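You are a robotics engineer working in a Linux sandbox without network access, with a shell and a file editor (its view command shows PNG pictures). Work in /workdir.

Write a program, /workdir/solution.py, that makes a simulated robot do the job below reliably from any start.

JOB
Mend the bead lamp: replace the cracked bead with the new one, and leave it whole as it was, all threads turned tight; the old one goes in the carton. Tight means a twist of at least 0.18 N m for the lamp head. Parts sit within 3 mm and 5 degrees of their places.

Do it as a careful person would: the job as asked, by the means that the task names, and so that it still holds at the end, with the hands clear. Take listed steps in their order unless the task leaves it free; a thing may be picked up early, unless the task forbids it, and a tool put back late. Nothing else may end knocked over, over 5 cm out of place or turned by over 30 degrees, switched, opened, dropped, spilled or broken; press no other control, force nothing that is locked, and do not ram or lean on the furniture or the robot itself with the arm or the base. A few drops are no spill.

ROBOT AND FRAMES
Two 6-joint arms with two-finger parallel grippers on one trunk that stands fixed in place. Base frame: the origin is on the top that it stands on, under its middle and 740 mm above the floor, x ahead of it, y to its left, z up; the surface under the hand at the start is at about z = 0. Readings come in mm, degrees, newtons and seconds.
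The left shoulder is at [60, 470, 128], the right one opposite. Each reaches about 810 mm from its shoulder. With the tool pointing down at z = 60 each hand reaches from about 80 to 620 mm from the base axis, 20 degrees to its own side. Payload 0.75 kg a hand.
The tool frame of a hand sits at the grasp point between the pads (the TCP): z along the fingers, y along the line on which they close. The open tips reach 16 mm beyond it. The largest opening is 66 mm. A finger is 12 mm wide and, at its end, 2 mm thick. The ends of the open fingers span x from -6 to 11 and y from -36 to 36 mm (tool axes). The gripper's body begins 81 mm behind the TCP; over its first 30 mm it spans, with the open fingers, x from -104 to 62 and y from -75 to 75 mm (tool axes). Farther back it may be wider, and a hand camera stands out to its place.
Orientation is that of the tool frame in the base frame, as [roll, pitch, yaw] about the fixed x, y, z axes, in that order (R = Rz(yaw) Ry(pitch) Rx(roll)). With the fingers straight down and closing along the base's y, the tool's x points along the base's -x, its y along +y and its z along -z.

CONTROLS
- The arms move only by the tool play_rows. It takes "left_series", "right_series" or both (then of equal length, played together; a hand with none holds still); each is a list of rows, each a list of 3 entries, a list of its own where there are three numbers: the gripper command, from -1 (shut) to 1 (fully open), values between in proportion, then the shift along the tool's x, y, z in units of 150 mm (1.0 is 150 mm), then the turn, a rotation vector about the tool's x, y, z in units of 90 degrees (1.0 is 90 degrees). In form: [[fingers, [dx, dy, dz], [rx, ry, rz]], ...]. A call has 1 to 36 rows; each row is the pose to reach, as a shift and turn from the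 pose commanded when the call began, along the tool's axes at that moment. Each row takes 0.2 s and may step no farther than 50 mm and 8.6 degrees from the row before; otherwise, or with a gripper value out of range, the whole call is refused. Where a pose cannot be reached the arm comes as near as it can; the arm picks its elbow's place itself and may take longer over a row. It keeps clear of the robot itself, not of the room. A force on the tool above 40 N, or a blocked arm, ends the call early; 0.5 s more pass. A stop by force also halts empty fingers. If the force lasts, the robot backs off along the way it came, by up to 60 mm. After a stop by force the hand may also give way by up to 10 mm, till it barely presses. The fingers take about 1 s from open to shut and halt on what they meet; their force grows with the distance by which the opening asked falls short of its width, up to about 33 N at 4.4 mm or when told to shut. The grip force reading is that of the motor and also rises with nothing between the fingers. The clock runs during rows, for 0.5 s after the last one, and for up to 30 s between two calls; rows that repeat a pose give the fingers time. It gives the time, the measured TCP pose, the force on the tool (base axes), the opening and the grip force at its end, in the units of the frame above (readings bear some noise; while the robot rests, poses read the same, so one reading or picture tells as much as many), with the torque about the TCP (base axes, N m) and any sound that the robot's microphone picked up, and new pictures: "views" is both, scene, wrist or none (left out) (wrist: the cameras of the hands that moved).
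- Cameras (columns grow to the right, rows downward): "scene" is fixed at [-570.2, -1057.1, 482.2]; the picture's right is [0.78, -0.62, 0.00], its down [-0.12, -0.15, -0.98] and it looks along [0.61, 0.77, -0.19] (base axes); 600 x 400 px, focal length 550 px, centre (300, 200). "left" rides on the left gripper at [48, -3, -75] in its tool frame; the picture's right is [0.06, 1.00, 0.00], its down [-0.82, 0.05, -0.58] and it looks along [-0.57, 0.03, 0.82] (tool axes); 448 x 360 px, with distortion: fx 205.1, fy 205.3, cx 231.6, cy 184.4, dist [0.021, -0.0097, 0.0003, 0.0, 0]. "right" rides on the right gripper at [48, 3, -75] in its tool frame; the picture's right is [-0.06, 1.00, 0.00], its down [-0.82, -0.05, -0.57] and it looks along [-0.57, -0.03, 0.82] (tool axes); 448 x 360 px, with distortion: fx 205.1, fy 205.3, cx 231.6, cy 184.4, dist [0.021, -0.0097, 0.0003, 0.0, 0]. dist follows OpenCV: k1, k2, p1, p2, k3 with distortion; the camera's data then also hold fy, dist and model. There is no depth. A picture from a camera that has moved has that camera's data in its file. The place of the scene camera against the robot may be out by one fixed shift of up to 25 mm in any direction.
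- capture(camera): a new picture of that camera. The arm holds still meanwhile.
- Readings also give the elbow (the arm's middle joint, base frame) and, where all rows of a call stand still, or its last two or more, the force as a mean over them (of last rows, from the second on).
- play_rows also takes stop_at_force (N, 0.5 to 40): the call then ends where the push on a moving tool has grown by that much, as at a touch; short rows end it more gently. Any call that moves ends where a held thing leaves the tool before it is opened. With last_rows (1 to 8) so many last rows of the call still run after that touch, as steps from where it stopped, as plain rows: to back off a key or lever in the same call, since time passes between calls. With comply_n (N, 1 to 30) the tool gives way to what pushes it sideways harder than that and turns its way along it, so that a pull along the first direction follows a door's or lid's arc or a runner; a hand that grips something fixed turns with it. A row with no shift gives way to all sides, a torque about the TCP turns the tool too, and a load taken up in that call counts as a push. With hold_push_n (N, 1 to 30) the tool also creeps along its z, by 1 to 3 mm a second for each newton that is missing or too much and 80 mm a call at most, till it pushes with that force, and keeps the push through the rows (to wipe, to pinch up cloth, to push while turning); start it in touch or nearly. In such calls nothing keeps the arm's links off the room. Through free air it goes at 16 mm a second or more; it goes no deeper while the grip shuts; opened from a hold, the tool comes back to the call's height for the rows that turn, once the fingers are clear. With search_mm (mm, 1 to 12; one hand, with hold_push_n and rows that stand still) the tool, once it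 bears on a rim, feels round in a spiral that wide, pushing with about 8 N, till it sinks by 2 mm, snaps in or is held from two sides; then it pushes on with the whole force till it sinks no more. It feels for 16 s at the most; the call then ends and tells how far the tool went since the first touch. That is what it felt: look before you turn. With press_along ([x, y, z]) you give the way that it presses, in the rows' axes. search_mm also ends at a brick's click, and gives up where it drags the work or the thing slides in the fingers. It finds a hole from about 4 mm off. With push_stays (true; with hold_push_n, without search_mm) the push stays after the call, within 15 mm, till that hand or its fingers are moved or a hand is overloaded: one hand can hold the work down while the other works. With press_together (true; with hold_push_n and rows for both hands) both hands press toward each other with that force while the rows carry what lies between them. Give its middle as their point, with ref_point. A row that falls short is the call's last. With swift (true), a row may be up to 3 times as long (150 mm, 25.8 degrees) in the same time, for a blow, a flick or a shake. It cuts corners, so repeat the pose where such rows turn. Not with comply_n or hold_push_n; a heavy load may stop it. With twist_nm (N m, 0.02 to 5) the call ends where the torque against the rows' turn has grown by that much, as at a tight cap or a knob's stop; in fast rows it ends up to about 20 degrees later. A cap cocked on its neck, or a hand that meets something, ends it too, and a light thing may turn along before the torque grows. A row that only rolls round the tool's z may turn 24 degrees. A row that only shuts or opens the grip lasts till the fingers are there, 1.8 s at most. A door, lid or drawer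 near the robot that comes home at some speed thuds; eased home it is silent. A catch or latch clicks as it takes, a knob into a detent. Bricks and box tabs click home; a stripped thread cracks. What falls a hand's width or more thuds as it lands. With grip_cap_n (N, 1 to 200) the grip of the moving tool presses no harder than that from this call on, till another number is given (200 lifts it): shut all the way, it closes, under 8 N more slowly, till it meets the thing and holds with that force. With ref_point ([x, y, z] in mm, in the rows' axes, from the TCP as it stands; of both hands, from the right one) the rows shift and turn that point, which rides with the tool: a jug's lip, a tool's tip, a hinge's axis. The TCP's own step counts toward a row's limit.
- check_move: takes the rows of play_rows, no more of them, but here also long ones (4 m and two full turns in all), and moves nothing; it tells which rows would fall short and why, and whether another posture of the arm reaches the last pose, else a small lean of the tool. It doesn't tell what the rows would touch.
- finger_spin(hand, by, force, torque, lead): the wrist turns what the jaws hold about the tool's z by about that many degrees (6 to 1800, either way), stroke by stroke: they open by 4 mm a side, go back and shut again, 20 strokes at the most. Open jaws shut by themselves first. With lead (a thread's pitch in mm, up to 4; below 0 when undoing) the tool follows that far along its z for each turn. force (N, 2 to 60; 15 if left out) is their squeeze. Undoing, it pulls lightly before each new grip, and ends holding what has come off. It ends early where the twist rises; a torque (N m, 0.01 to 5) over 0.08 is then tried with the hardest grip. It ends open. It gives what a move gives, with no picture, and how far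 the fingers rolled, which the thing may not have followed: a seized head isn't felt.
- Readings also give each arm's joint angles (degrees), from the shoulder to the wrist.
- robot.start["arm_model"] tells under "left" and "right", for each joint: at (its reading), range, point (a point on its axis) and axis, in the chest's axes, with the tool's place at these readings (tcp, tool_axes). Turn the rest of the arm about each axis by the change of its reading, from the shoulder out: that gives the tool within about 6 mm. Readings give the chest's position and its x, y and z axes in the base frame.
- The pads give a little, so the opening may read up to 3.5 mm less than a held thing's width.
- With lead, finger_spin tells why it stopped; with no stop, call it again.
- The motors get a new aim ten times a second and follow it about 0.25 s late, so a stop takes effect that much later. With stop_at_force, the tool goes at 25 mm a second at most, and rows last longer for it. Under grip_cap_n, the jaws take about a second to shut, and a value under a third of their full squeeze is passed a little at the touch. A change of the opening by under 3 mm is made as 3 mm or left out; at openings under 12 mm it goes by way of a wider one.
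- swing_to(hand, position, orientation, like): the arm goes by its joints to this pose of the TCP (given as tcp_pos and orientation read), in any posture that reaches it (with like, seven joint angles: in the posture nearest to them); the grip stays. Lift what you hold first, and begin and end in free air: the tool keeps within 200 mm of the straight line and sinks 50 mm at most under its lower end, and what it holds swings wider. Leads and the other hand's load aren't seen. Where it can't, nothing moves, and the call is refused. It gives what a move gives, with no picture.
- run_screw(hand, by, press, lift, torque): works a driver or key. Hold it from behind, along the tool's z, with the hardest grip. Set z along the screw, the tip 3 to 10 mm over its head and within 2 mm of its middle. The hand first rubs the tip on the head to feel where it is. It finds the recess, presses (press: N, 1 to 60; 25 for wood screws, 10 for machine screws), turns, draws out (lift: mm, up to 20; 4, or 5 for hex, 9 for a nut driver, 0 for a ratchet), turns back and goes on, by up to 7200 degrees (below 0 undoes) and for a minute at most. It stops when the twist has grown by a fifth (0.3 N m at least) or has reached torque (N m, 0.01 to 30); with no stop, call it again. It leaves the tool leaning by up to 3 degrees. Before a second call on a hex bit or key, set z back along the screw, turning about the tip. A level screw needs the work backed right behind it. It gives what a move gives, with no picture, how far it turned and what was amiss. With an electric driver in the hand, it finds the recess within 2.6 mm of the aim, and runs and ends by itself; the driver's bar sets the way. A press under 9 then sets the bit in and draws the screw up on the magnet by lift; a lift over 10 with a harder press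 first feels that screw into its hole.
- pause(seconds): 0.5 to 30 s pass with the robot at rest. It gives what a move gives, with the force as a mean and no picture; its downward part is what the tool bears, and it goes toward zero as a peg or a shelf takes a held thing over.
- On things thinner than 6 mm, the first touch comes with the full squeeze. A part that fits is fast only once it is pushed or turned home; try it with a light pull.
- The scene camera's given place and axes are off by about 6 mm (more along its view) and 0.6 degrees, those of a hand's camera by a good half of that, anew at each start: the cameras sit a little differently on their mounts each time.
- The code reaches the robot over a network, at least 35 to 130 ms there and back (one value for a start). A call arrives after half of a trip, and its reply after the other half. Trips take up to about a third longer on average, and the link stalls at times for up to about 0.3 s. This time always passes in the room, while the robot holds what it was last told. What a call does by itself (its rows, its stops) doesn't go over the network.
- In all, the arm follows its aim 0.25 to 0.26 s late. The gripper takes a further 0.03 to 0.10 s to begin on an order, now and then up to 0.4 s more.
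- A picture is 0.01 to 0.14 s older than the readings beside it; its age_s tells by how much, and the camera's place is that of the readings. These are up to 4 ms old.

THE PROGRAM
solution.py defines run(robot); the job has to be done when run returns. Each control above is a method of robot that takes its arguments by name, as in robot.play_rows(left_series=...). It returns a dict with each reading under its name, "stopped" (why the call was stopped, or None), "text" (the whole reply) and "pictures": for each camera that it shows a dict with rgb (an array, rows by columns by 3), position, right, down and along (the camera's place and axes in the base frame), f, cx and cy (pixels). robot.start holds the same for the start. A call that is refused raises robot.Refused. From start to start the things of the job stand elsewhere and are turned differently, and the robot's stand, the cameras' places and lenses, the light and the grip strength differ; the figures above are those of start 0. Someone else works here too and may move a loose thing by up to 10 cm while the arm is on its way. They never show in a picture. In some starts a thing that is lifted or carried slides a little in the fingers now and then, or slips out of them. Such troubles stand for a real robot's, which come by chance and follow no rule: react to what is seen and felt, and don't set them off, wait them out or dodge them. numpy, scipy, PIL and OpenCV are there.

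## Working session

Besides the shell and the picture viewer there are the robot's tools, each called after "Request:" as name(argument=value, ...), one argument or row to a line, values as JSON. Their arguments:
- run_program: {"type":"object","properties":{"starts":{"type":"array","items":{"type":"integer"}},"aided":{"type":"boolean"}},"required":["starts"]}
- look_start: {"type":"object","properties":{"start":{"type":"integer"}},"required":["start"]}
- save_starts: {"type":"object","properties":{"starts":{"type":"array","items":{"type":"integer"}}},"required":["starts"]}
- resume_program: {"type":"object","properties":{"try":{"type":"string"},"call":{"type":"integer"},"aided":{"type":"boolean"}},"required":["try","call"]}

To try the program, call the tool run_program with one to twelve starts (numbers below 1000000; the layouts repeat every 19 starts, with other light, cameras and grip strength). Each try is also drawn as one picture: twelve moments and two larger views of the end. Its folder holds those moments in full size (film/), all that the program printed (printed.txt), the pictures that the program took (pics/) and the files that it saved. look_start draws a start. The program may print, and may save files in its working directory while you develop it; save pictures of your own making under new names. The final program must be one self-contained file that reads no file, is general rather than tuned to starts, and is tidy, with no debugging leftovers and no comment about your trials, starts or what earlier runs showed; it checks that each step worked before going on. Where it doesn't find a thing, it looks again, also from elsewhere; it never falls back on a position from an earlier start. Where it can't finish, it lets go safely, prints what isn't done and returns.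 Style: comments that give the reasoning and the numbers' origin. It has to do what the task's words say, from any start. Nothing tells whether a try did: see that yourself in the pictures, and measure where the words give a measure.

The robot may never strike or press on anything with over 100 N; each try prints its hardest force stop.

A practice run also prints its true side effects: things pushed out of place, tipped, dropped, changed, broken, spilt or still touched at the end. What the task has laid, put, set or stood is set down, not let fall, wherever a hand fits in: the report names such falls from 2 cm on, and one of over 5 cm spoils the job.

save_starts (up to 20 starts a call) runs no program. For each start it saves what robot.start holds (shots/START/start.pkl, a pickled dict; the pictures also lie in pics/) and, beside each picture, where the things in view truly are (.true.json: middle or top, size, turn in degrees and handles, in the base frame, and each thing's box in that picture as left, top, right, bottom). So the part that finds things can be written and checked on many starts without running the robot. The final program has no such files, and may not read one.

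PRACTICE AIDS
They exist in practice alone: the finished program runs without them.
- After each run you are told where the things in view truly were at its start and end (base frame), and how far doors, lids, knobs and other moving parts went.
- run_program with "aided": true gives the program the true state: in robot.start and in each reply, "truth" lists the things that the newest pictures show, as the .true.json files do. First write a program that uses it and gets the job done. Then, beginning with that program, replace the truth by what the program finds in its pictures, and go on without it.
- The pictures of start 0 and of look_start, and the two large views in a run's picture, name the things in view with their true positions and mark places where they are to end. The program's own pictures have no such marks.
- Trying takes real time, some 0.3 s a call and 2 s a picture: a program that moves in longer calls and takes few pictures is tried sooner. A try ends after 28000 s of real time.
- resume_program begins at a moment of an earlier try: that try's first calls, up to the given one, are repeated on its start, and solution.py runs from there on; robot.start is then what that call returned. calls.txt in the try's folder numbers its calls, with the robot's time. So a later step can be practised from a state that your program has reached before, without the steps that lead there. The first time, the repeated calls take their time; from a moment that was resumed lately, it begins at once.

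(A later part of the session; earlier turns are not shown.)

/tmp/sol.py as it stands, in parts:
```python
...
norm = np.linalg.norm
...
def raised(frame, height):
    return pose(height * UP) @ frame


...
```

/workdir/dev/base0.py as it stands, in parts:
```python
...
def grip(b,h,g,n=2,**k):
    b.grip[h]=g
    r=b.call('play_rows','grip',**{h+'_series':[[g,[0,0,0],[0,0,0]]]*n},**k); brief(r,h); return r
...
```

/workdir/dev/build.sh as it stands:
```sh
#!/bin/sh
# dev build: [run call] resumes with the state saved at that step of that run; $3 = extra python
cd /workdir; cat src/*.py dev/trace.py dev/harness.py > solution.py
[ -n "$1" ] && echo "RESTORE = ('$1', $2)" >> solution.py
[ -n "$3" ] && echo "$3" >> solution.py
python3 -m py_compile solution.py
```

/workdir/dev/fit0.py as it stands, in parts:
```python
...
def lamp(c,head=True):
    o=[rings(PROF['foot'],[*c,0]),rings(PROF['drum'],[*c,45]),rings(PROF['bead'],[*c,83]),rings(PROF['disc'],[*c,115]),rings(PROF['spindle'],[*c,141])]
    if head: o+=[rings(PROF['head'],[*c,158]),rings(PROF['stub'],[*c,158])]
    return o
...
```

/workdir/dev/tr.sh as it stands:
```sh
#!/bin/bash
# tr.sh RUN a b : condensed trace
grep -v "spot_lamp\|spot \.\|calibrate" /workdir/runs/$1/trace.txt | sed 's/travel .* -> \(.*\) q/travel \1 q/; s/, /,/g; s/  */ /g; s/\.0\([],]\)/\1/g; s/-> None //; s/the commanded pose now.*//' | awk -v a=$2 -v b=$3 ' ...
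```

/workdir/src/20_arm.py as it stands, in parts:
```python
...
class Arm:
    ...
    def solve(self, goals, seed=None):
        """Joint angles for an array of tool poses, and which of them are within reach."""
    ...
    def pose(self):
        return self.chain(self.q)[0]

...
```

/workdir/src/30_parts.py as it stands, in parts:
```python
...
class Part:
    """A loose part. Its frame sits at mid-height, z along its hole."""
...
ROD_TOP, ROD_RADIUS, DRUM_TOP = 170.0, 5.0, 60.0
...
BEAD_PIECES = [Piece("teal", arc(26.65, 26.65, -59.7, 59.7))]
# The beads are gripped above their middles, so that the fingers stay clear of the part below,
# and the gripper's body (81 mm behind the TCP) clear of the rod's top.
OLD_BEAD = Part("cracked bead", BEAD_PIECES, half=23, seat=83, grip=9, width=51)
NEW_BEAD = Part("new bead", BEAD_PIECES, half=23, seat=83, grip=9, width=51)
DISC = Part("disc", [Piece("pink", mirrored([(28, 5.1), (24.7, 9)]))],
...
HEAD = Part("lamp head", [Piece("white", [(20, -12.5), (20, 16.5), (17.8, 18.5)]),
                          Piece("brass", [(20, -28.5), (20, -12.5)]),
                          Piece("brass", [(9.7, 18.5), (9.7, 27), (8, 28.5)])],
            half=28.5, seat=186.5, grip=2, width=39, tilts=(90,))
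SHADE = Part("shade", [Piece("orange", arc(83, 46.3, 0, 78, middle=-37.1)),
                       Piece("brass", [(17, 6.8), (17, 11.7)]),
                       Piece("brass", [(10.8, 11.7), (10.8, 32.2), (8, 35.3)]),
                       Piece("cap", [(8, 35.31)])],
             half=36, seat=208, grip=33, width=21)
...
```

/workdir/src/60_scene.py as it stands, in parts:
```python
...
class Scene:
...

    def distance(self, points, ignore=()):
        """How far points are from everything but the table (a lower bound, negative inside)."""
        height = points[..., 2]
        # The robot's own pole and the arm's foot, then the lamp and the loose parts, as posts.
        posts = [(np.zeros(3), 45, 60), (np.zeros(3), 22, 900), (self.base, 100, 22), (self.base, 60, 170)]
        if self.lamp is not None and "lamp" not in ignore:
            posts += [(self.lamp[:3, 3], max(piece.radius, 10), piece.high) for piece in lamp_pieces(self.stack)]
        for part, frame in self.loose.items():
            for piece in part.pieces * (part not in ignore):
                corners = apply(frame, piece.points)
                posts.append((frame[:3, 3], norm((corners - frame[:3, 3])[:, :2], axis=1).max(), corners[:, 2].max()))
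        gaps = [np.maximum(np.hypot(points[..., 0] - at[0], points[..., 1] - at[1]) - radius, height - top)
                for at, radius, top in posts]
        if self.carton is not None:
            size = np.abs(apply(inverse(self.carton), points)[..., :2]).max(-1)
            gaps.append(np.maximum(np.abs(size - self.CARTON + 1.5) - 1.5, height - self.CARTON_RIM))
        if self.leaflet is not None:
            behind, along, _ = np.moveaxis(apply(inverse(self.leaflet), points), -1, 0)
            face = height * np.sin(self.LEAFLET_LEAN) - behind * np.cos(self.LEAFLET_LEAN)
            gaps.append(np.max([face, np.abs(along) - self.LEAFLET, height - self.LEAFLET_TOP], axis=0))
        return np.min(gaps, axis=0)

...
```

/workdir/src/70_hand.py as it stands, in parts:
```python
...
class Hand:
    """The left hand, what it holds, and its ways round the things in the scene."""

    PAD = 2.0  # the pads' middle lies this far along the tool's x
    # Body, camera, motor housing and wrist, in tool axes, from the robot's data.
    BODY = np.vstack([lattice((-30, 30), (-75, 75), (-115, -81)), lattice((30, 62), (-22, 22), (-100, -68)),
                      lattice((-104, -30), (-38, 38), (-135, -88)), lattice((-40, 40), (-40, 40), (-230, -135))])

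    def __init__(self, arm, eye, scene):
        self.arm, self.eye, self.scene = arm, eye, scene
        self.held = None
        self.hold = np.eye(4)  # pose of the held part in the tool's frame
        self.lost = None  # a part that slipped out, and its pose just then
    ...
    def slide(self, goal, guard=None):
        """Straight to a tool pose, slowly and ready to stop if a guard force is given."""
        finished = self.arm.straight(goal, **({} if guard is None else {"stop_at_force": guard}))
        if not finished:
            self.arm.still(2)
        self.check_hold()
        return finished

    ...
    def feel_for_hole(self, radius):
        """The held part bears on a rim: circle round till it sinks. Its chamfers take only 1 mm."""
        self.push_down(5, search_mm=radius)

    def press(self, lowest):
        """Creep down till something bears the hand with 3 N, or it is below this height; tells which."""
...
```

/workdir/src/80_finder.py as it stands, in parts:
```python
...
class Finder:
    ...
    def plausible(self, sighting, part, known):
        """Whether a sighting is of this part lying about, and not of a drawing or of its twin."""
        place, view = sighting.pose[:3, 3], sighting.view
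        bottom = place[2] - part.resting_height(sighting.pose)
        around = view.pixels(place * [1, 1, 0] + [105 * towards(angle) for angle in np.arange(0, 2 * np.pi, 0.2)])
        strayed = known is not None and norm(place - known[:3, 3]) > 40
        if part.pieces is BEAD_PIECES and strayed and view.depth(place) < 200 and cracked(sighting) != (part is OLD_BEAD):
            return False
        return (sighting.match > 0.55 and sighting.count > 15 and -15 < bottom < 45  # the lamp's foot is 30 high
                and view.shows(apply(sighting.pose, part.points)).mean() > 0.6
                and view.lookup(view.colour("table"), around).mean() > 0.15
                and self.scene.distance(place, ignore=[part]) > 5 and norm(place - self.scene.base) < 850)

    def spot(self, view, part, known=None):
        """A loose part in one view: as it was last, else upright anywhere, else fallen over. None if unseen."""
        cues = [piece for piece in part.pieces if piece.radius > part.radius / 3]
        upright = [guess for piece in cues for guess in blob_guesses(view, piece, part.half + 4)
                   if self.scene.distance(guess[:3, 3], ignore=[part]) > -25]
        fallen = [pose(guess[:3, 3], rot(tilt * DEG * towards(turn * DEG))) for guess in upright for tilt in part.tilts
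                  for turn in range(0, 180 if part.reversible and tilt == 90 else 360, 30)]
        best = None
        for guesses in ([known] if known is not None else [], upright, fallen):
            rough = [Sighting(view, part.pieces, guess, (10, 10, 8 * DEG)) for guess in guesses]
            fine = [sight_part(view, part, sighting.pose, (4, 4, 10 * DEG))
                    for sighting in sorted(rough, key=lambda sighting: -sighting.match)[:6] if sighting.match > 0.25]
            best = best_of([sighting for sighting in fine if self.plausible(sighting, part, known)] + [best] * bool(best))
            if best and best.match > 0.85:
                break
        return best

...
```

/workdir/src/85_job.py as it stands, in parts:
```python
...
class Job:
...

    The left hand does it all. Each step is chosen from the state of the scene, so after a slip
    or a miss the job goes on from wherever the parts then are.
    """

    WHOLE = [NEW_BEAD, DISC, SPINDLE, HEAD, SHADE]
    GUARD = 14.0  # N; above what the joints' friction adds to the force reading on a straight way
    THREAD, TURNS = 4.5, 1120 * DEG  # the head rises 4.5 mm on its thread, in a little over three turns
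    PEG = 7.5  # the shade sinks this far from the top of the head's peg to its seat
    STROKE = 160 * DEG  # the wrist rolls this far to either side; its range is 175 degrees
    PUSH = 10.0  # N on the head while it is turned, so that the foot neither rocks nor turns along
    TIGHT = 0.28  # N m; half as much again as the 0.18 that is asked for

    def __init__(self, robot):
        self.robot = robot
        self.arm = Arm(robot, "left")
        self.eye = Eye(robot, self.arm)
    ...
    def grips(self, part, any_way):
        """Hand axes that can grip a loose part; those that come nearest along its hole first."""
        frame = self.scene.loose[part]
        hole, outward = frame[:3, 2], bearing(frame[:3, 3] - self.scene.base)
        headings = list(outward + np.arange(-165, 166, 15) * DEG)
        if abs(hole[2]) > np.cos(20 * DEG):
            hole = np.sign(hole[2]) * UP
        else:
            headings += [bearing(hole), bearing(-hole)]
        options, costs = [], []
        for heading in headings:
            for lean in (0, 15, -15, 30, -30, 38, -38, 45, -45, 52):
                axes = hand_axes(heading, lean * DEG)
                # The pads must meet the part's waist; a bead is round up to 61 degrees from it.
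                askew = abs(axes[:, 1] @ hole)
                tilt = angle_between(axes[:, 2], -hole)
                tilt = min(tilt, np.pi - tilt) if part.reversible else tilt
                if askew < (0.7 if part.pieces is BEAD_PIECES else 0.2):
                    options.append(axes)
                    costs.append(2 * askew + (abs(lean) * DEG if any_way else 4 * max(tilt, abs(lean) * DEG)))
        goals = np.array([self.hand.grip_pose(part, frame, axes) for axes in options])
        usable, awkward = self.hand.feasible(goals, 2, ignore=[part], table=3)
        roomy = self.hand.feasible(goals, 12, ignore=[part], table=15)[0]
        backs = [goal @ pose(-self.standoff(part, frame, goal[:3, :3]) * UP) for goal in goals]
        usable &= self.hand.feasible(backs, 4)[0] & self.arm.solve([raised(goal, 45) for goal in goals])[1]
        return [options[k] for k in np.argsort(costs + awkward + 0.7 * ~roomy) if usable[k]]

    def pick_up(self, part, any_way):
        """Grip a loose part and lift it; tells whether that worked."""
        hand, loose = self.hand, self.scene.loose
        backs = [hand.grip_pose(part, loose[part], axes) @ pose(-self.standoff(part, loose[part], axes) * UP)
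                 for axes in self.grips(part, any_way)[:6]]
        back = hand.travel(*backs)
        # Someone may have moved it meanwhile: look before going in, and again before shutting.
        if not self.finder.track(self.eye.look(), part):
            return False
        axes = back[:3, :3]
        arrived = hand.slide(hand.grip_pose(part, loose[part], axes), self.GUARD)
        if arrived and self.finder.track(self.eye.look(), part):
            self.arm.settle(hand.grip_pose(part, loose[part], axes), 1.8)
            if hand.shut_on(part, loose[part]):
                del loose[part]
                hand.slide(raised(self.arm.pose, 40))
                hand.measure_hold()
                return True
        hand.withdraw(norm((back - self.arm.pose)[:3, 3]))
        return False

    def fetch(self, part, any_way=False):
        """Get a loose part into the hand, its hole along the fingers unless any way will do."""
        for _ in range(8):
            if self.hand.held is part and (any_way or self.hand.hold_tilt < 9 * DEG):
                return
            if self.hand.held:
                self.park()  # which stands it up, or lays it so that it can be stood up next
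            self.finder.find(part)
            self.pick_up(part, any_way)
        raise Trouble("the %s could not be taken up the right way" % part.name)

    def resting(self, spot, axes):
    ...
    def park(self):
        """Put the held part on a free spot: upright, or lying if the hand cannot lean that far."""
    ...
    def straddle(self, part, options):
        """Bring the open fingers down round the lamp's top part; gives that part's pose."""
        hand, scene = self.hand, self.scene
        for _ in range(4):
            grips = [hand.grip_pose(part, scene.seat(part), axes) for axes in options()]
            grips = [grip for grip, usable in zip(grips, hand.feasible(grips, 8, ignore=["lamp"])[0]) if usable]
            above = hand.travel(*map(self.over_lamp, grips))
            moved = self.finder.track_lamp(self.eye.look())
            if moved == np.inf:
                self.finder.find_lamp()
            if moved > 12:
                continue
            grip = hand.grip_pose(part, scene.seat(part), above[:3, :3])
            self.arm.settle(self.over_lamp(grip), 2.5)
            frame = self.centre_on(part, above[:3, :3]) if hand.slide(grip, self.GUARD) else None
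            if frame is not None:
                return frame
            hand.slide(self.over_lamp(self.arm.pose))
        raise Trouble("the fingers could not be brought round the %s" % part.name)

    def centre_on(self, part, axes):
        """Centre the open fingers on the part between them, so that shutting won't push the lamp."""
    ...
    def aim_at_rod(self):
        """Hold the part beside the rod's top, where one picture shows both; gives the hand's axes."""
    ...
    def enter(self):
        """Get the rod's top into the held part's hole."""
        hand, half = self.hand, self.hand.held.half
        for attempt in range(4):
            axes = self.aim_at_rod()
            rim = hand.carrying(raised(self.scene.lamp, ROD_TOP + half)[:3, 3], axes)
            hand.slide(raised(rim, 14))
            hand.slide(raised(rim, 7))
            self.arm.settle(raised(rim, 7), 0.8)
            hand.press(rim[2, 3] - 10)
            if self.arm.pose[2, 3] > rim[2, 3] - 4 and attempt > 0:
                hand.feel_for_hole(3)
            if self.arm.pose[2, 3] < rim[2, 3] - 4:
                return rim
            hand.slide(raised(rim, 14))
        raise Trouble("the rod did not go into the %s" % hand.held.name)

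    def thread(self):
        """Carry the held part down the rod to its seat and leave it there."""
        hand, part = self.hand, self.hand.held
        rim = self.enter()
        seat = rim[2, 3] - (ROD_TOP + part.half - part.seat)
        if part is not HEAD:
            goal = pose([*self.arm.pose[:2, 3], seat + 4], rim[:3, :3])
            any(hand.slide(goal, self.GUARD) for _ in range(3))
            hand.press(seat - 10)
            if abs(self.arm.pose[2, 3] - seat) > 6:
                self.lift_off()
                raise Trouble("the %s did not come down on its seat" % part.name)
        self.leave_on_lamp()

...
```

View /workdir/runs/013_start20/film.png

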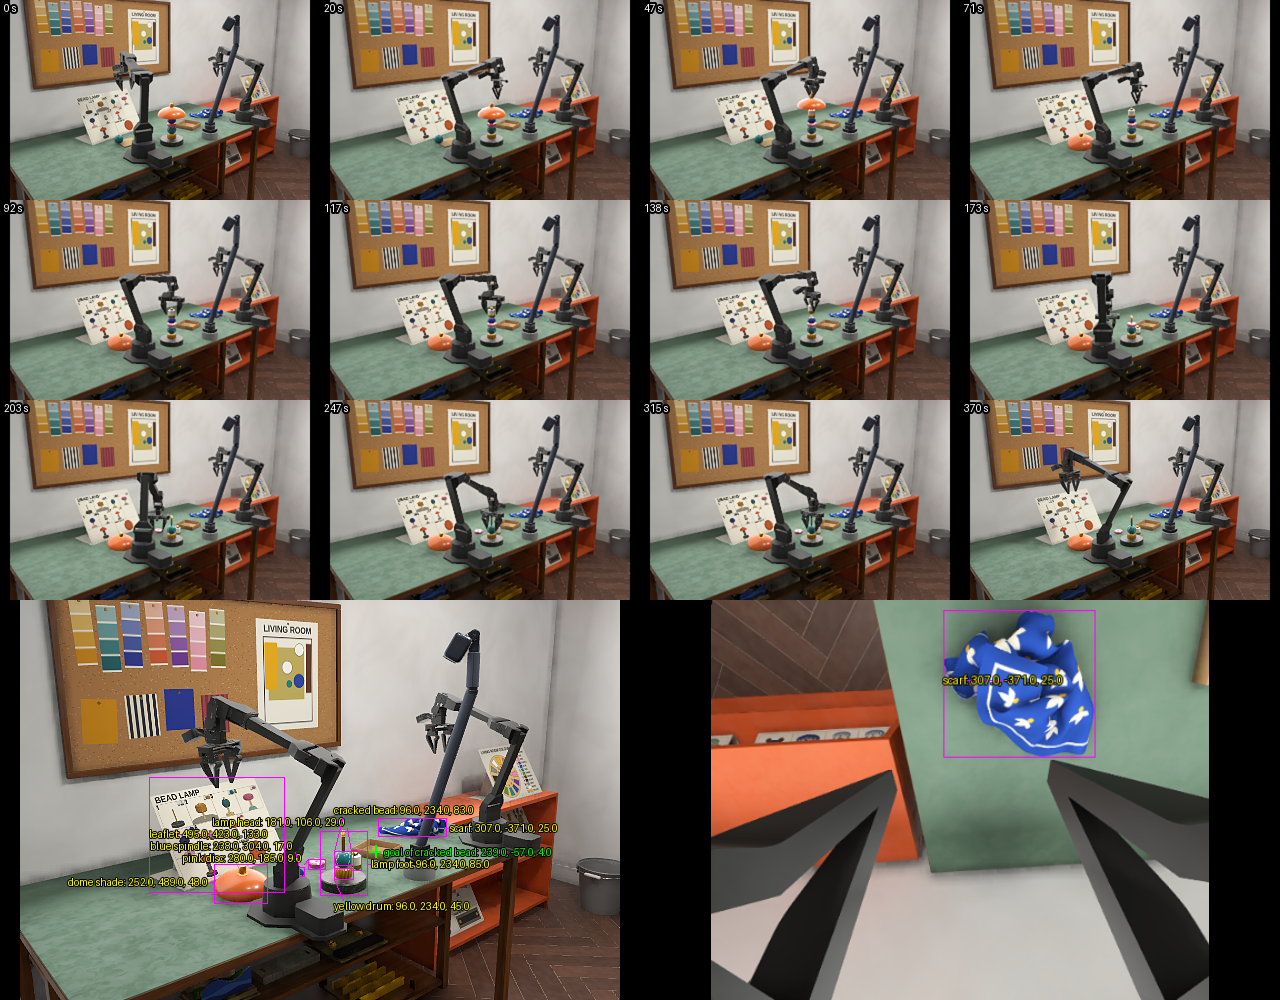

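```bash
cd /workdir && dev/tr.sh 013_start25 141 360 175 | grep -v "settle\|^.\{0,12\}>> \(straddle\|find\|lift\)"
```

```text
[141 236] measure_hold -> . [3.2,0.02,12.9] ax [0.03,0.01,-1] at [209.65,112.77,190.01] [218,123,189] t1
[141 236] == step [] held cracked bead
[141 236] >> discard
[141 236] >> fetch cracked bead
[143 242] travel [244.2,16.4,221.5] q [68,28,51,0,101,54] at [244.08,15.7,219.77]
[144 242] match . . . . -> . [232,-140] 5.0 0.98 0.76
[144 242] >> set_down [232,-140,4] .
[145 245] travel [231.9,-139.8,78.2] q [74,57,26,-0,81,-0] at [232.99,-140.85,80.23]
[146 245] measure_hold -> . [3.24,0.11,13.28] ax [0.02,0,-1] at [233.2,-141.13,66.56] [250,-130,66] t16
[147 247] slide [231.8,-139.7,47.5] 14.0 -> True at [230.85,-137.6,43.34] F [2.7,-9.3,2.8]
[148 249] press 31.47 -> True at [230.83,-138.94,42.87] F [2.3,-7.8,4.6]
[150 251] slide [227.2,-127.4,86.1] -> True at [226.98,-127.11,75.03] F [2.2,-9.5,0.5]
[151 251] track . cracked bead -> False [231.06,-139.22,29.2] [-0.08,0.27,0.96] [250,-133,27] t0
[152 252] travel [225.6,-122.7,111.3] q [74,49,37,-0,79,0] at [226.33,-123.57,110.92]
[154 254] travel [228.1,-129.6,107.2] q [74,51,32,-0,82,-0] at [228.03,-129.2,116.4]
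[156 256] travel [201.7,-42.9,238.3] q [75,26,53,-0,87,1] at [201.17,-41.72,234.07]
[157 256] match . . . . -> . [232,-140] 10.0 0.98 1.0
[157 256] == step [] held None
[157 256] >> fetch new bead
[158 261] travel [233.7,475.8,107.3] q [-2,-32,143,2,68,-1] at [235.8,471.49,107.53]
[159 261] >> pick_up new bead False
[162 267] travel [251.1,439.1,63.5] q [29,7,128,-20,86,-20] at [251.3,439.56,64.33]
[163 267] track . new bead -> True [230.18,471.57,26.82] [0.49,-0.87,0.12] [226,482,26] t83
[164 270] slide [234.3,465,31.8] 14.0 -> True at [235.01,465.54,30.83] F [0.1,-0.2,2.3]
[165 270] track . new bead -> True [230.08,471.76,26.38] [0.5,-0.87,0.03] [226,482,26] t83
[166 272] shut_on new bead [230.1,471.8,26.4] -> True w 52.9
[167 273] slide [235.1,466.2,70.4] -> True at [234.31,465.79,71.11] F [0,-0.2,-4.6]
[168 273] measure_hold -> . [2.73,0.16,8.25] ax [-0.72,-0.04,-0.69] at [230.3,472.41,67.16] [226,482,66] t82
[168 273] >> park
[168 273] >> set_down [420,660,0] .
[172 283] travel [421.8,663.6,65.7] q [-37,44,65,20,113,-151] at [423.28,663.93,65.27]
[173 283] measure_hold -> . [2.35,0.04,8.44] ax [-0.63,0.03,-0.77] at [421.2,660.02,57.7] [414,674,55] t8
[174 285] slide [422.1,663.9,36.1] 14.0 -> True at [421.42,664.79,36.6] F [0.2,-0.3,0.7]
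[176 288] press 20.12 -> True at [421.36,664.83,34.95] F [0.8,-0.8,5]
[178 291] slide [437.1,695.8,68] -> True at [438.39,694.68,72.08] F [-5.8,-4.5,-0.2]
[179 291] track . new bead -> True [417.32,656.52,25.57] [0.01,-0.01,1] [411,671,23] t0
[180 297] travel [421.7,657.9,109.3] q [-28,13,97,0,71,-0] at [420.06,657.64,108.45]
[181 297] >> pick_up new bead False
[182 299] travel [421.2,659,77.9] q [-28,15,99,-0,66,1] at [421.79,659.93,79.86]
[183 299] track . new bead -> True [419.72,658.07,24.72] [0.01,-0,1] [411,671,23] t0
[184 301] slide [421.5,659,33.7] 14.0 -> True at [421.87,658.78,33.27] F [1,0,1.9]
[185 301] track . new bead -> True [419.7,658.09,25.04] [0.02,-0.01,1] [411,671,23] t0
[186 303] shut_on new bead [419.7,658.1,25] -> True w 52.9
[187 304] slide [421.4,658.3,72.1] -> True at [420.72,657.25,69.97] F [0.1,0.4,-4.4]
[188 304] measure_hold -> . [1.09,0.03,6.84] ax [0.02,-0.03,-1] at [419.71,656.76,63.13] [411,670,61] t0
[188 304] >> thread
[188 304] >> enter
[192 314] travel [225.4,77.2,215.5] q [66,15,74,1,93,-1] at [226.66,75.82,210.15]
[193 314] measure_hold -> . [0.89,0.06,7.04] ax [0.01,-0.05,-1] at [226.12,76.82,203.15] [235,88,202] t3
[194 316] slide [210.7,113.7,216.3] -> True at [211.05,112.73,214.09] F [2.3,-5.1,-0.2]
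[195 317] slide [210.7,113.7,209.3] -> True at [210.25,113.8,209.81] F [2.4,-4.8,0.7]
[198 322] press 192.35 -> False at [210.74,114.24,191.48] F [1.3,-5.5,0.8]
[199 326] slide [210.7,114.2,96.3] 14.0 -> True at [210.37,113.32,95.44] F [0.3,-1.8,2.1]
[200 328] press 82.35 -> True at [210.41,113.28,95.46] F [-0.5,0.6,1.8]
[202 331] slide [211,114.9,200.5] -> True at [210.93,114.66,200.56] F [-0.4,1.1,-3]
[203 331] seated . new bead 0.0 -> S(0.92 n64 [209.8,114.1,84.3] ax[0.001,-0.003,1]) [218,124,83] t0
[203 331] == step ['new bead'] held None
[203 331] >> fetch disc
[205 335] travel [-0.6,257.1,96.1] q [106,-20,137,0,64,0] at [0.24,258.08,95.61]
[206 335] >> pick_up disc False
[207 337] travel [0.8,258.8,52.3] q [106,-15,142,0,53,-0] at [-0.62,258.53,51.93]
[208 337] track . disc -> True [1.15,260.73,10.61] [0,-0.01,1] [7,267,9] t0
[209 339] slide [0.6,258.8,21.6] 14.0 -> True at [2.03,258.15,21.72] F [-0.8,-0.8,2.8]
[210 339] track . disc -> True [0.98,260.45,10.18] [-0,-0.02,1] [7,267,9] t0
[211 340] shut_on disc [1,260.5,10.2] -> True w 54.8
[212 342] slide [2.3,258.9,61.2] -> True at [2.38,257.12,61.55] F [-0.4,0,-3.8]
[213 342] measure_hold -> . [1.36,0.09,11.16] ax [0,0,-1] at [2.8,258.25,50.37] [9,264,49] t1
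[213 342] >> thread
[213 342] >> enter
[215 346] travel [225.7,77.1,201.5] q [67,14,78,-0,89,-0] at [225.88,76.93,196.57]
[216 346] measure_hold -> . [1.37,0.08,11.28] ax [0.02,0.01,-1] at [225.39,78.37,185.31] [235,89,185] t1
[217 348] slide [210.1,112.6,206.4] -> True at [210.23,112.08,206.08] F [2.3,-5,0.9]
[218 349] slide [210.1,112.6,199.4] -> True at [209.28,113.1,201.32] F [2.2,-4.1,0.8]
[222 354] press 182.44 -> False at [211.02,113.29,180.08] F [0.8,-5.3,2.3]
[223 357] slide [211,113.3,132.4] 14.0 -> True at [210.55,112.66,130.2] F [0.6,-1.9,2.8]
[225 360] press 118.44 -> True at [210.73,112.53,126.33] F [-0.4,-0.6,-0.8]
[227 363] slide [210.9,114.3,200.5] -> True at [212.44,112.79,202.71] F [-0.4,0.4,-2.9]
[228 363] seated . disc 0.0 -> S(0.84 n79 [210.3,115.2,115.8] ax[0.001,-0.003,1]) [218,125,115] t0
[228 363] == step ['new bead','disc'] held None
[228 363] >> fetch spindle
[229 365] travel [121.3,256.3,99.1] q [74,-21,136,-0,64,0] at [122,256.73,101.86]
[230 365] >> pick_up spindle False
[231 367] travel [121.6,259.8,64.5] q [74,-16,141,0,56,0] at [121.2,260.04,63.48]
[232 367] track . spindle -> True [120.77,260.73,17.1] [-0.01,0.03,1] [124,271,17] t0
[233 369] slide [121.3,258.8,23.1] 14.0 -> True at [119.24,257.34,23.55] F [-0.5,-0.9,2.5]
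[234 369] track . spindle -> True [120.09,261.77,18.87] [-0.01,0.01,1] [124,271,17] t0
[236 372] shut_on spindle [120.1,261.8,18.9] -> True w 48.8
[237 373] slide [122.3,260.4,65.4] -> True at [123.07,259.32,65.88] F [-0.5,0.1,-4]
[238 373] measure_hold -> . [0.72,0.01,8.01] ax [0.04,0.01,-1] at [122.91,259.99,57.86] [127,270,57] t0
[238 373] >> thread
[238 373] >> enter
[240 377] travel [225.2,79.5,210.5] q [67,15,75,-0,93,0] at [224.33,78.03,203.98]
[241 377] measure_hold -> . [0.74,0.09,7.86] ax [0.03,0.01,-1] at [224.01,79.12,196.16] [233,90,196] t3
[242 379] slide [210.4,114,209.8] -> True at [211.44,113.5,209.09] F [2.3,-5.3,1.5]
[243 379] slide [210.4,114,202.8] -> True at [209.39,114.11,203] F [3.1,-5.3,0.7]
[247 385] press 185.83 -> True at [211.28,113.16,193.96] F [0.5,-6.3,4.7]
[248 386] slide [210.4,114,209.8] -> True at [211.64,114.11,205.21] F [-1.9,4.8,-2.5]
[249 387] travel [225.2,79,209.8] q [67,14,75,-0,93,-0] at [225.47,79.13,208.88]
[250 387] measure_hold -> . [0.63,0.15,7.97] ax [0.04,0.01,-1] at [225.3,80.06,200.94] [234,92,201] t2
[251 388] slide [210.4,113.9,209.9] -> True at [210.29,112.78,208.04] F [2.3,-6.9,0.2]
[252 389] slide [210.4,113.9,202.9] -> True at [210.39,114.49,202.73] F [2.2,-6.4,1.2]
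[254 392] press 185.88 -> True at [210.29,115.08,195.74] F [1.7,-3.9,5.4]
[255 402] feel_for_hole 3 at [211.36,112.41,149.14] F [-2.9,-1.5,7.3]
[256 403] slide [211.4,112.4,153.9] 14.0 -> True at [211.8,111.92,148.87] F [-8.2,4.7,8.6]
[257 405] press 139.88 -> True at [211.74,111.7,148.86] F [-5.7,5.2,3.9]
[259 407] slide [214.9,113,200.5] -> True at [215.32,114.47,197.94] F [0.8,-0.7,-2.6]
[260 407] seated . spindle 0.0 -> S(0.96 n80 [211.4,113.8,140.7] ax[-0.003,-0.019,1]) [219,125,141] t0
[260 407] == step ['new bead','disc','spindle'] held None
[260 407] >> fetch lamp head
[263 413] travel [61.5,154.1,104.6] q [90,-3,118,-0,65,0] at [60.18,156.34,104.78]
[264 413] >> pick_up lamp head False
[265 414] travel [62.1,161,88.7] q [90,-3,121,-0,62,0] at [62.77,159.53,89.28]
[266 414] track . lamp head -> True [62.08,160.93,29.54] [0,0.01,1] [70,168,29] t0
[267 417] slide [62.1,160.9,31.5] 14.0 -> True at [62.81,160.43,30.97] F [-0.1,-0.7,2.4]
[268 417] track . lamp head -> True [61.65,160.37,28.33] [0,0.01,1] [70,168,29] t0
[269 419] shut_on lamp head [61.7,160.4,28.3] -> True w 39.2
[270 420] slide [62.7,160.7,69.9] -> True at [62.46,159.5,71.14] F [-0.3,0.3,-4.5]
[271 420] measure_hold -> . [-0.43,0.02,1.31] ax [0.02,-0,-1] at [62.48,159.06,69.83] [71,167,70] t0
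[271 420] >> thread
[271 420] >> enter
[274 426] travel [225.8,80.3,215.3] q [67,14,75,-0,92,-0] at [229.07,79.12,211.52]
[275 426] measure_hold -> . [-0.42,-0.01,1.3] ax [0.02,-0,-1] at [229.22,78.75,210.21] [238,90,211] t1
[276 428] slide [211,114.7,215.3] -> True at [210.78,114.87,217.13] F [3.2,-5.2,0.8]
[277 429] slide [211,114.7,208.3] -> True at [210.04,114.64,208.91] F [0.4,0.1,0.8]
[281 434] press 191.33 -> True at [213.43,115.37,200.02] F [-0.2,2.4,-0.7]
[282 435] slide [211,114.7,215.3] -> True at [210.68,114.98,212.12] F [1.3,-0.1,-4.1]
[283 436] travel [225.9,79.7,215.3] q [67,13,75,0,93,-0] at [225.03,79.9,216.08]
[284 436] measure_hold -> . [-0.41,-0.02,1.27] ax [0.02,-0,-1] at [225.16,79.53,214.8] [234,90,215] t1
[285 438] slide [211.3,114.5,215.4] -> True at [210.62,113.82,213.62] F [1.7,-5.3,1.4]
[286 438] slide [211.3,114.5,208.4] -> True at [211.05,114.55,209.05] F [2.6,-5.1,0.5]
[289 443] press 191.38 -> True at [211.95,115.31,199.82] F [0.9,-2.5,-0.1]
[290 449] STOP: stopped in row 5 (left hand): it sank and bears again,or is held from two sides; the commanded pose is now the measured one
[290 449] feel_for_hole 3 at [210.13,114.75,191.85] F [-0.5,-0.9,-1.1]
[292 452] slide [210.1,114.6,245.5] -> True at [209.97,114.43,243.06] F [-1.8,5.8,-2.5]
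[293 452] seated . lamp head 4.5 -> S(0.99 n130 [210.1,114.9,191.1] ax[-0.005,0.008,1]) [218,125,191] t0
[293 452] == step ['new bead','disc','spindle','lamp head'] held None
[293 452] >> tighten
[294 458] travel [210.3,114.7,245.5] q [67,5,80,-0,94,159] at [209.95,114.01,245.43]
[296 461] slide [210,115.4,192.8] 14.0 -> True at [209.27,114.96,193.22] F [0.6,-1.4,2]
[297 461] seated . lamp head -> S(0.84 n184 [209.8,115.4,190.5] ax[0.001,-0.009,1]) [218,125,191] t0
[298 463] shut_on lamp head [209.8,115.4,190.5] -> True w 38.9
[299 470] turn_head 5.59 0.17 twist_nm=0.1 -> False turned 319.07 M 0.08 at [209.7,115.06,190.15] F [-0.9,1.6,16.2] [218,125,85] t0 -9.0 [218,125,189] t0
[302 474] seated . lamp head -> S(0.87 n204 [209.9,115.4,189.1] ax[0.004,-0.01,1]) [218,125,189] t0
[305 477] shut_on lamp head [209.9,115.4,189.1] -> True w 39.2
[306 486] turn_head 5.59 0.17 twist_nm=0.1 -> False turned 638.92 M 0.06 at [208.67,116.6,189.39] F [-0.8,-0.2,18.5] [218,125,85] t0 -8.0 [218,125,188] t0
[309 491] seated . lamp head -> S(0.86 n205 [210,115.8,187.9] ax[0,-0.01,1]) [218,125,188] t0
[312 494] shut_on lamp head [210,115.8,187.9] -> True w 38.9
[313 501] turn_head 5.59 0.17 twist_nm=0.1 -> False turned 958.4 M 0.03 at [210.04,115.61,189.98] F [-4.3,3.5,11.6] [219,125,85] t0 -9.0 [219,125,187] t0
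[316 506] seated . lamp head -> S(0.88 n194 [210.3,115.6,186.7] ax[0.004,-0.012,1]) [219,125,187] t0
[320 510] shut_on lamp head [210.3,115.6,186.7] -> True w 38.9
[321 513] STOP: stopped in row 13 (left hand): the torque grew by the amount asked; the commanded pose is now the measured one
[321 513] turn_head 5.59 0.17 twist_nm=0.1 -> True turned 1078.01 M -0.11 at [209.74,115.62,191.46] F [-1.4,0.4,0.2] [219,125,85] t0 -9.0 [219,125,186] t0
[324 516] seated . lamp head -> S(0.93 n182 [210.5,115.5,186.3] ax[0.001,-0.01,1]) [219,125,186] t0
[326 519] shut_on lamp head [210.5,115.5,186.3] -> True w 39.2
[327 524] STOP: stopped in row 12 (left hand): the torque grew by the amount asked; the commanded pose is now the measured one
[327 524] turn_head 1.26 0.03 twist_nm=0.28 -> True turned 1098.81 M -0.09 at [210.85,114.73,186.36] F [-0.6,2.1,-1.2] [219,125,85] t0 -9.0 [219,125,186] t0
[329 527] slide [210.8,114.7,245.5] -> True at [211.16,114.36,241.46] F [-0.8,4.7,-2]
[329 527] == step ['new bead','disc','spindle','lamp head'] held None
[329 527] >> crown
[330 532] travel [210.8,115.6,245.5] q [67,5,80,-0,95,0] at [211.26,115.94,246.66]
[331 532] >> fetch shade
[334 541] travel [230.6,648.6,194.4] q [-47,-21,118,-0,83,0] at [229.42,648.63,195.39]
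[335 541] >> pick_up shade False
[336 543] travel [238.4,660.2,103.9] q [-47,-13,129,-0,65,0] at [237.26,659.96,103.85]
[337 543] track . shade -> True [238.59,658.94,38.56] [0.01,-0.01,1] [231,665,36] t0
[338 545] slide [240,660.4,71.6] 14.0 -> True at [241.82,661.1,71.63] F [0,1.1,2.2]
[339 545] track . shade -> True [238.69,659.23,38.82] [0.01,-0.01,1] [231,665,36] t0
[341 547] shut_on shade [238.7,659.2,38.8] -> True w 21.1
[342 548] slide [239.3,660.2,113.2] -> True at [239.66,661.34,111.6] F [0.6,-0.5,-4.5]
[343 548] measure_hold -> . [1.53,0.46,34] ax [0.01,-0.02,-1] at [238.48,660.59,77.6] [230,667,74] t0
[344 552] travel [328.6,333.9,330.1] q [26,-7,79,-0,109,-10] at [331.61,336.18,327.79]
[348 558] travel [211.8,113.6,299] q [67,8,66,1,106,-0] at [212.01,112.31,296.36]
[349 558] measure_hold -> . [1.38,0.17,43.99] ax [0,-0.01,-1] at [210.87,113.9,252.39] [219,124,252] t1
[350 560] slide [211.7,113.8,268.6] 14.0 -> True at [212.17,113.97,268.8] F [2.8,-5.3,2.3]
[353 564] press 244.12 -> True at [211.77,114.5,259.88] F [2.4,-6,2]
[354 582] feel_for_hole 4 at [214.86,111.81,252.83] F [-7,7.8,2.4]
[356 584] slide [219.3,111.5,273.8] -> True at [220.08,111.44,277.2] F [-2.3,5.6,-2.6]
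[357 584] seated . shade 0.0 -> S(0.91 n174 [212.1,114.3,208] ax[-0.004,-0.003,1]) [220,125,208] t0
[357 584] == step ['new bead','disc','spindle','lamp head','shade'] held None
[357 584] >> check
[358 587] travel [109.7,319.4,221.5] q [74,-47,129,-1,87,7] at [107.72,319.31,222.93]
[359 587] check S(0.94 n120 [212.1,114.8,0.7] ax[0.001,-0.006,1]) [219,124,85] t0 [220,125,208] t0
[359 587] check S(0.79 n135 [213.4,112.9,210] ax[-0.011,0.01,1]) [219,124,85] t0 [220,125,208] t0
[359 587] == step ['new bead','disc','spindle','lamp head','shade'] held None
[360 592] travel [232.3,550.3,350] q [-24,-26,92,-0,115,1] at [233.78,547.5,348.63]
```

```bash
cd /workdir && cat > dev/ed.py <<'E'
def sub(f,a,b):
    f='/workdir/src/'+f; s=open(f).read(); assert s.count(a)==1,(f,a,s.count(a)); open(f,'w').write(s.replace(a,b))
def between(f,a,b,new):
    f='/workdir/src/'+f; s=open(f).read(); i=s.index(a); j=s.index(b,i); open(f,'w').write(s[:i]+new+s[j:])
E
python3 - <<'E'
exec(open('/workdir/dev/ed.py').read())
sub('30_parts.py','''# and the gripper's body (81 mm behind the TCP) clear of the rod's top.
OLD_BEAD = Part("cracked bead", BEAD_PIECES, half=23, seat=83, grip=9, width=51)
NEW_BEAD = Part("new bead", BEAD_PIECES, half=23, seat=83, grip=9, width=51)''','''# and the palm clear of the rod's top.
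OLD_BEAD = Part("cracked bead", BEAD_PIECES, half=23, seat=83, grip=14, width=52)
NEW_BEAD = Part("new bead", BEAD_PIECES, half=23, seat=83, grip=11, width=52)''')
sub('70_hand.py','''    # Body, camera,''','''    PALM = 74.0  # a rod between the fingers is felt to meet the gripper this far behind the TCP
    # Body, camera,''')
sub('85_job.py','''            frame = self.centre_on(part, above[:3, :3]) if hand.slide(grip, self.GUARD) else None
''','''            hand.slide(grip, self.GUARD)
            frame = self.centre_on(part, above[:3, :3]) if self.arm.pose[2, 3] < grip[2, 3] + 8 else None
''')
sub('85_job.py','''        seat = rim[2, 3] - (ROD_TOP + part.half - part.seat)
        if part is not HEAD:
''','''        seat = max(rim[2, 3] - (ROD_TOP + part.half - part.seat), self.scene.lamp[2, 3] + ROD_TOP - hand.PALM)
        if part is not HEAD:
''')
sub('85_job.py','''        for attempt in range(4):
            axes = self.aim_at_rod()''','''        for radius in (3, 4, 5):
            axes = self.aim_at_rod()''')
sub('85_job.py','''            if self.arm.pose[2, 3] > rim[2, 3] - 4 and attempt > 0:
                hand.feel_for_hole(3)
''','''            if self.arm.pose[2, 3] > rim[2, 3] - 4:
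                hand.feel_for_hole(radius)
''')
sub('85_job.py','''            any(hand.slide(goal, self.GUARD) for _ in range(3))
            hand.press(seat - 10)''','''            if self.arm.pose[2, 3] > goal[2, 3] + 4:
                any(hand.slide(goal, self.GUARD) for _ in range(3))
            hand.press(seat - 10)''')
sub('85_job.py','''                hand.slide(raised(self.arm.pose, 40))''','''                hand.slide(raised(self.arm.pose, self.LIFT))''')
sub('85_job.py','''self.arm.solve([raised(goal, 45) for goal in goals])[1]''','''self.arm.solve([raised(goal, self.LIFT) for goal in goals])[1]''')
sub('85_job.py','''    PEG = 7.5''','''    LIFT = 60.0  # takes a part's underside over the tallest loose one beside it
    PEG = 7.5''')
sub('85_job.py','''                self.park()  # which stands it up, or lays it so that it can be stood up next
''','''                self.park()  # which stands it up, or lays it so that it can be stood up next
            if self.scene.covered(part):
                self.fetch(SHADE, any_way=True)
                self.park()
''')
sub('60_scene.py','''    def distance(self, points, ignore=()):''','''    def covered(self, part):
        """Whether the shade has fallen over a loose part, or too near it for the fingers."""
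        return (part is not SHADE and SHADE in self.loose and part in self.loose
                and norm((self.loose[SHADE] - self.loose[part])[:2, 3]) < SHADE.radius + part.radius + 15)

    def vacant(self, place, part):
        """How far a place is from the things among which a part cannot be; the shade can cover the others."""
        return self.distance(place, ignore=list(self.loose) if part is SHADE else [part])

    def distance(self, points, ignore=()):''')
sub('80_finder.py','self.scene.distance(place, ignore=[part]) > 5','self.scene.vacant(place, part) > 5')
sub('80_finder.py','self.scene.distance(guess[:3, 3], ignore=[part]) > -25','self.scene.vacant(guess[:3, 3], part) > -25')
E
dev/build.sh
```

```text
(no output)
```

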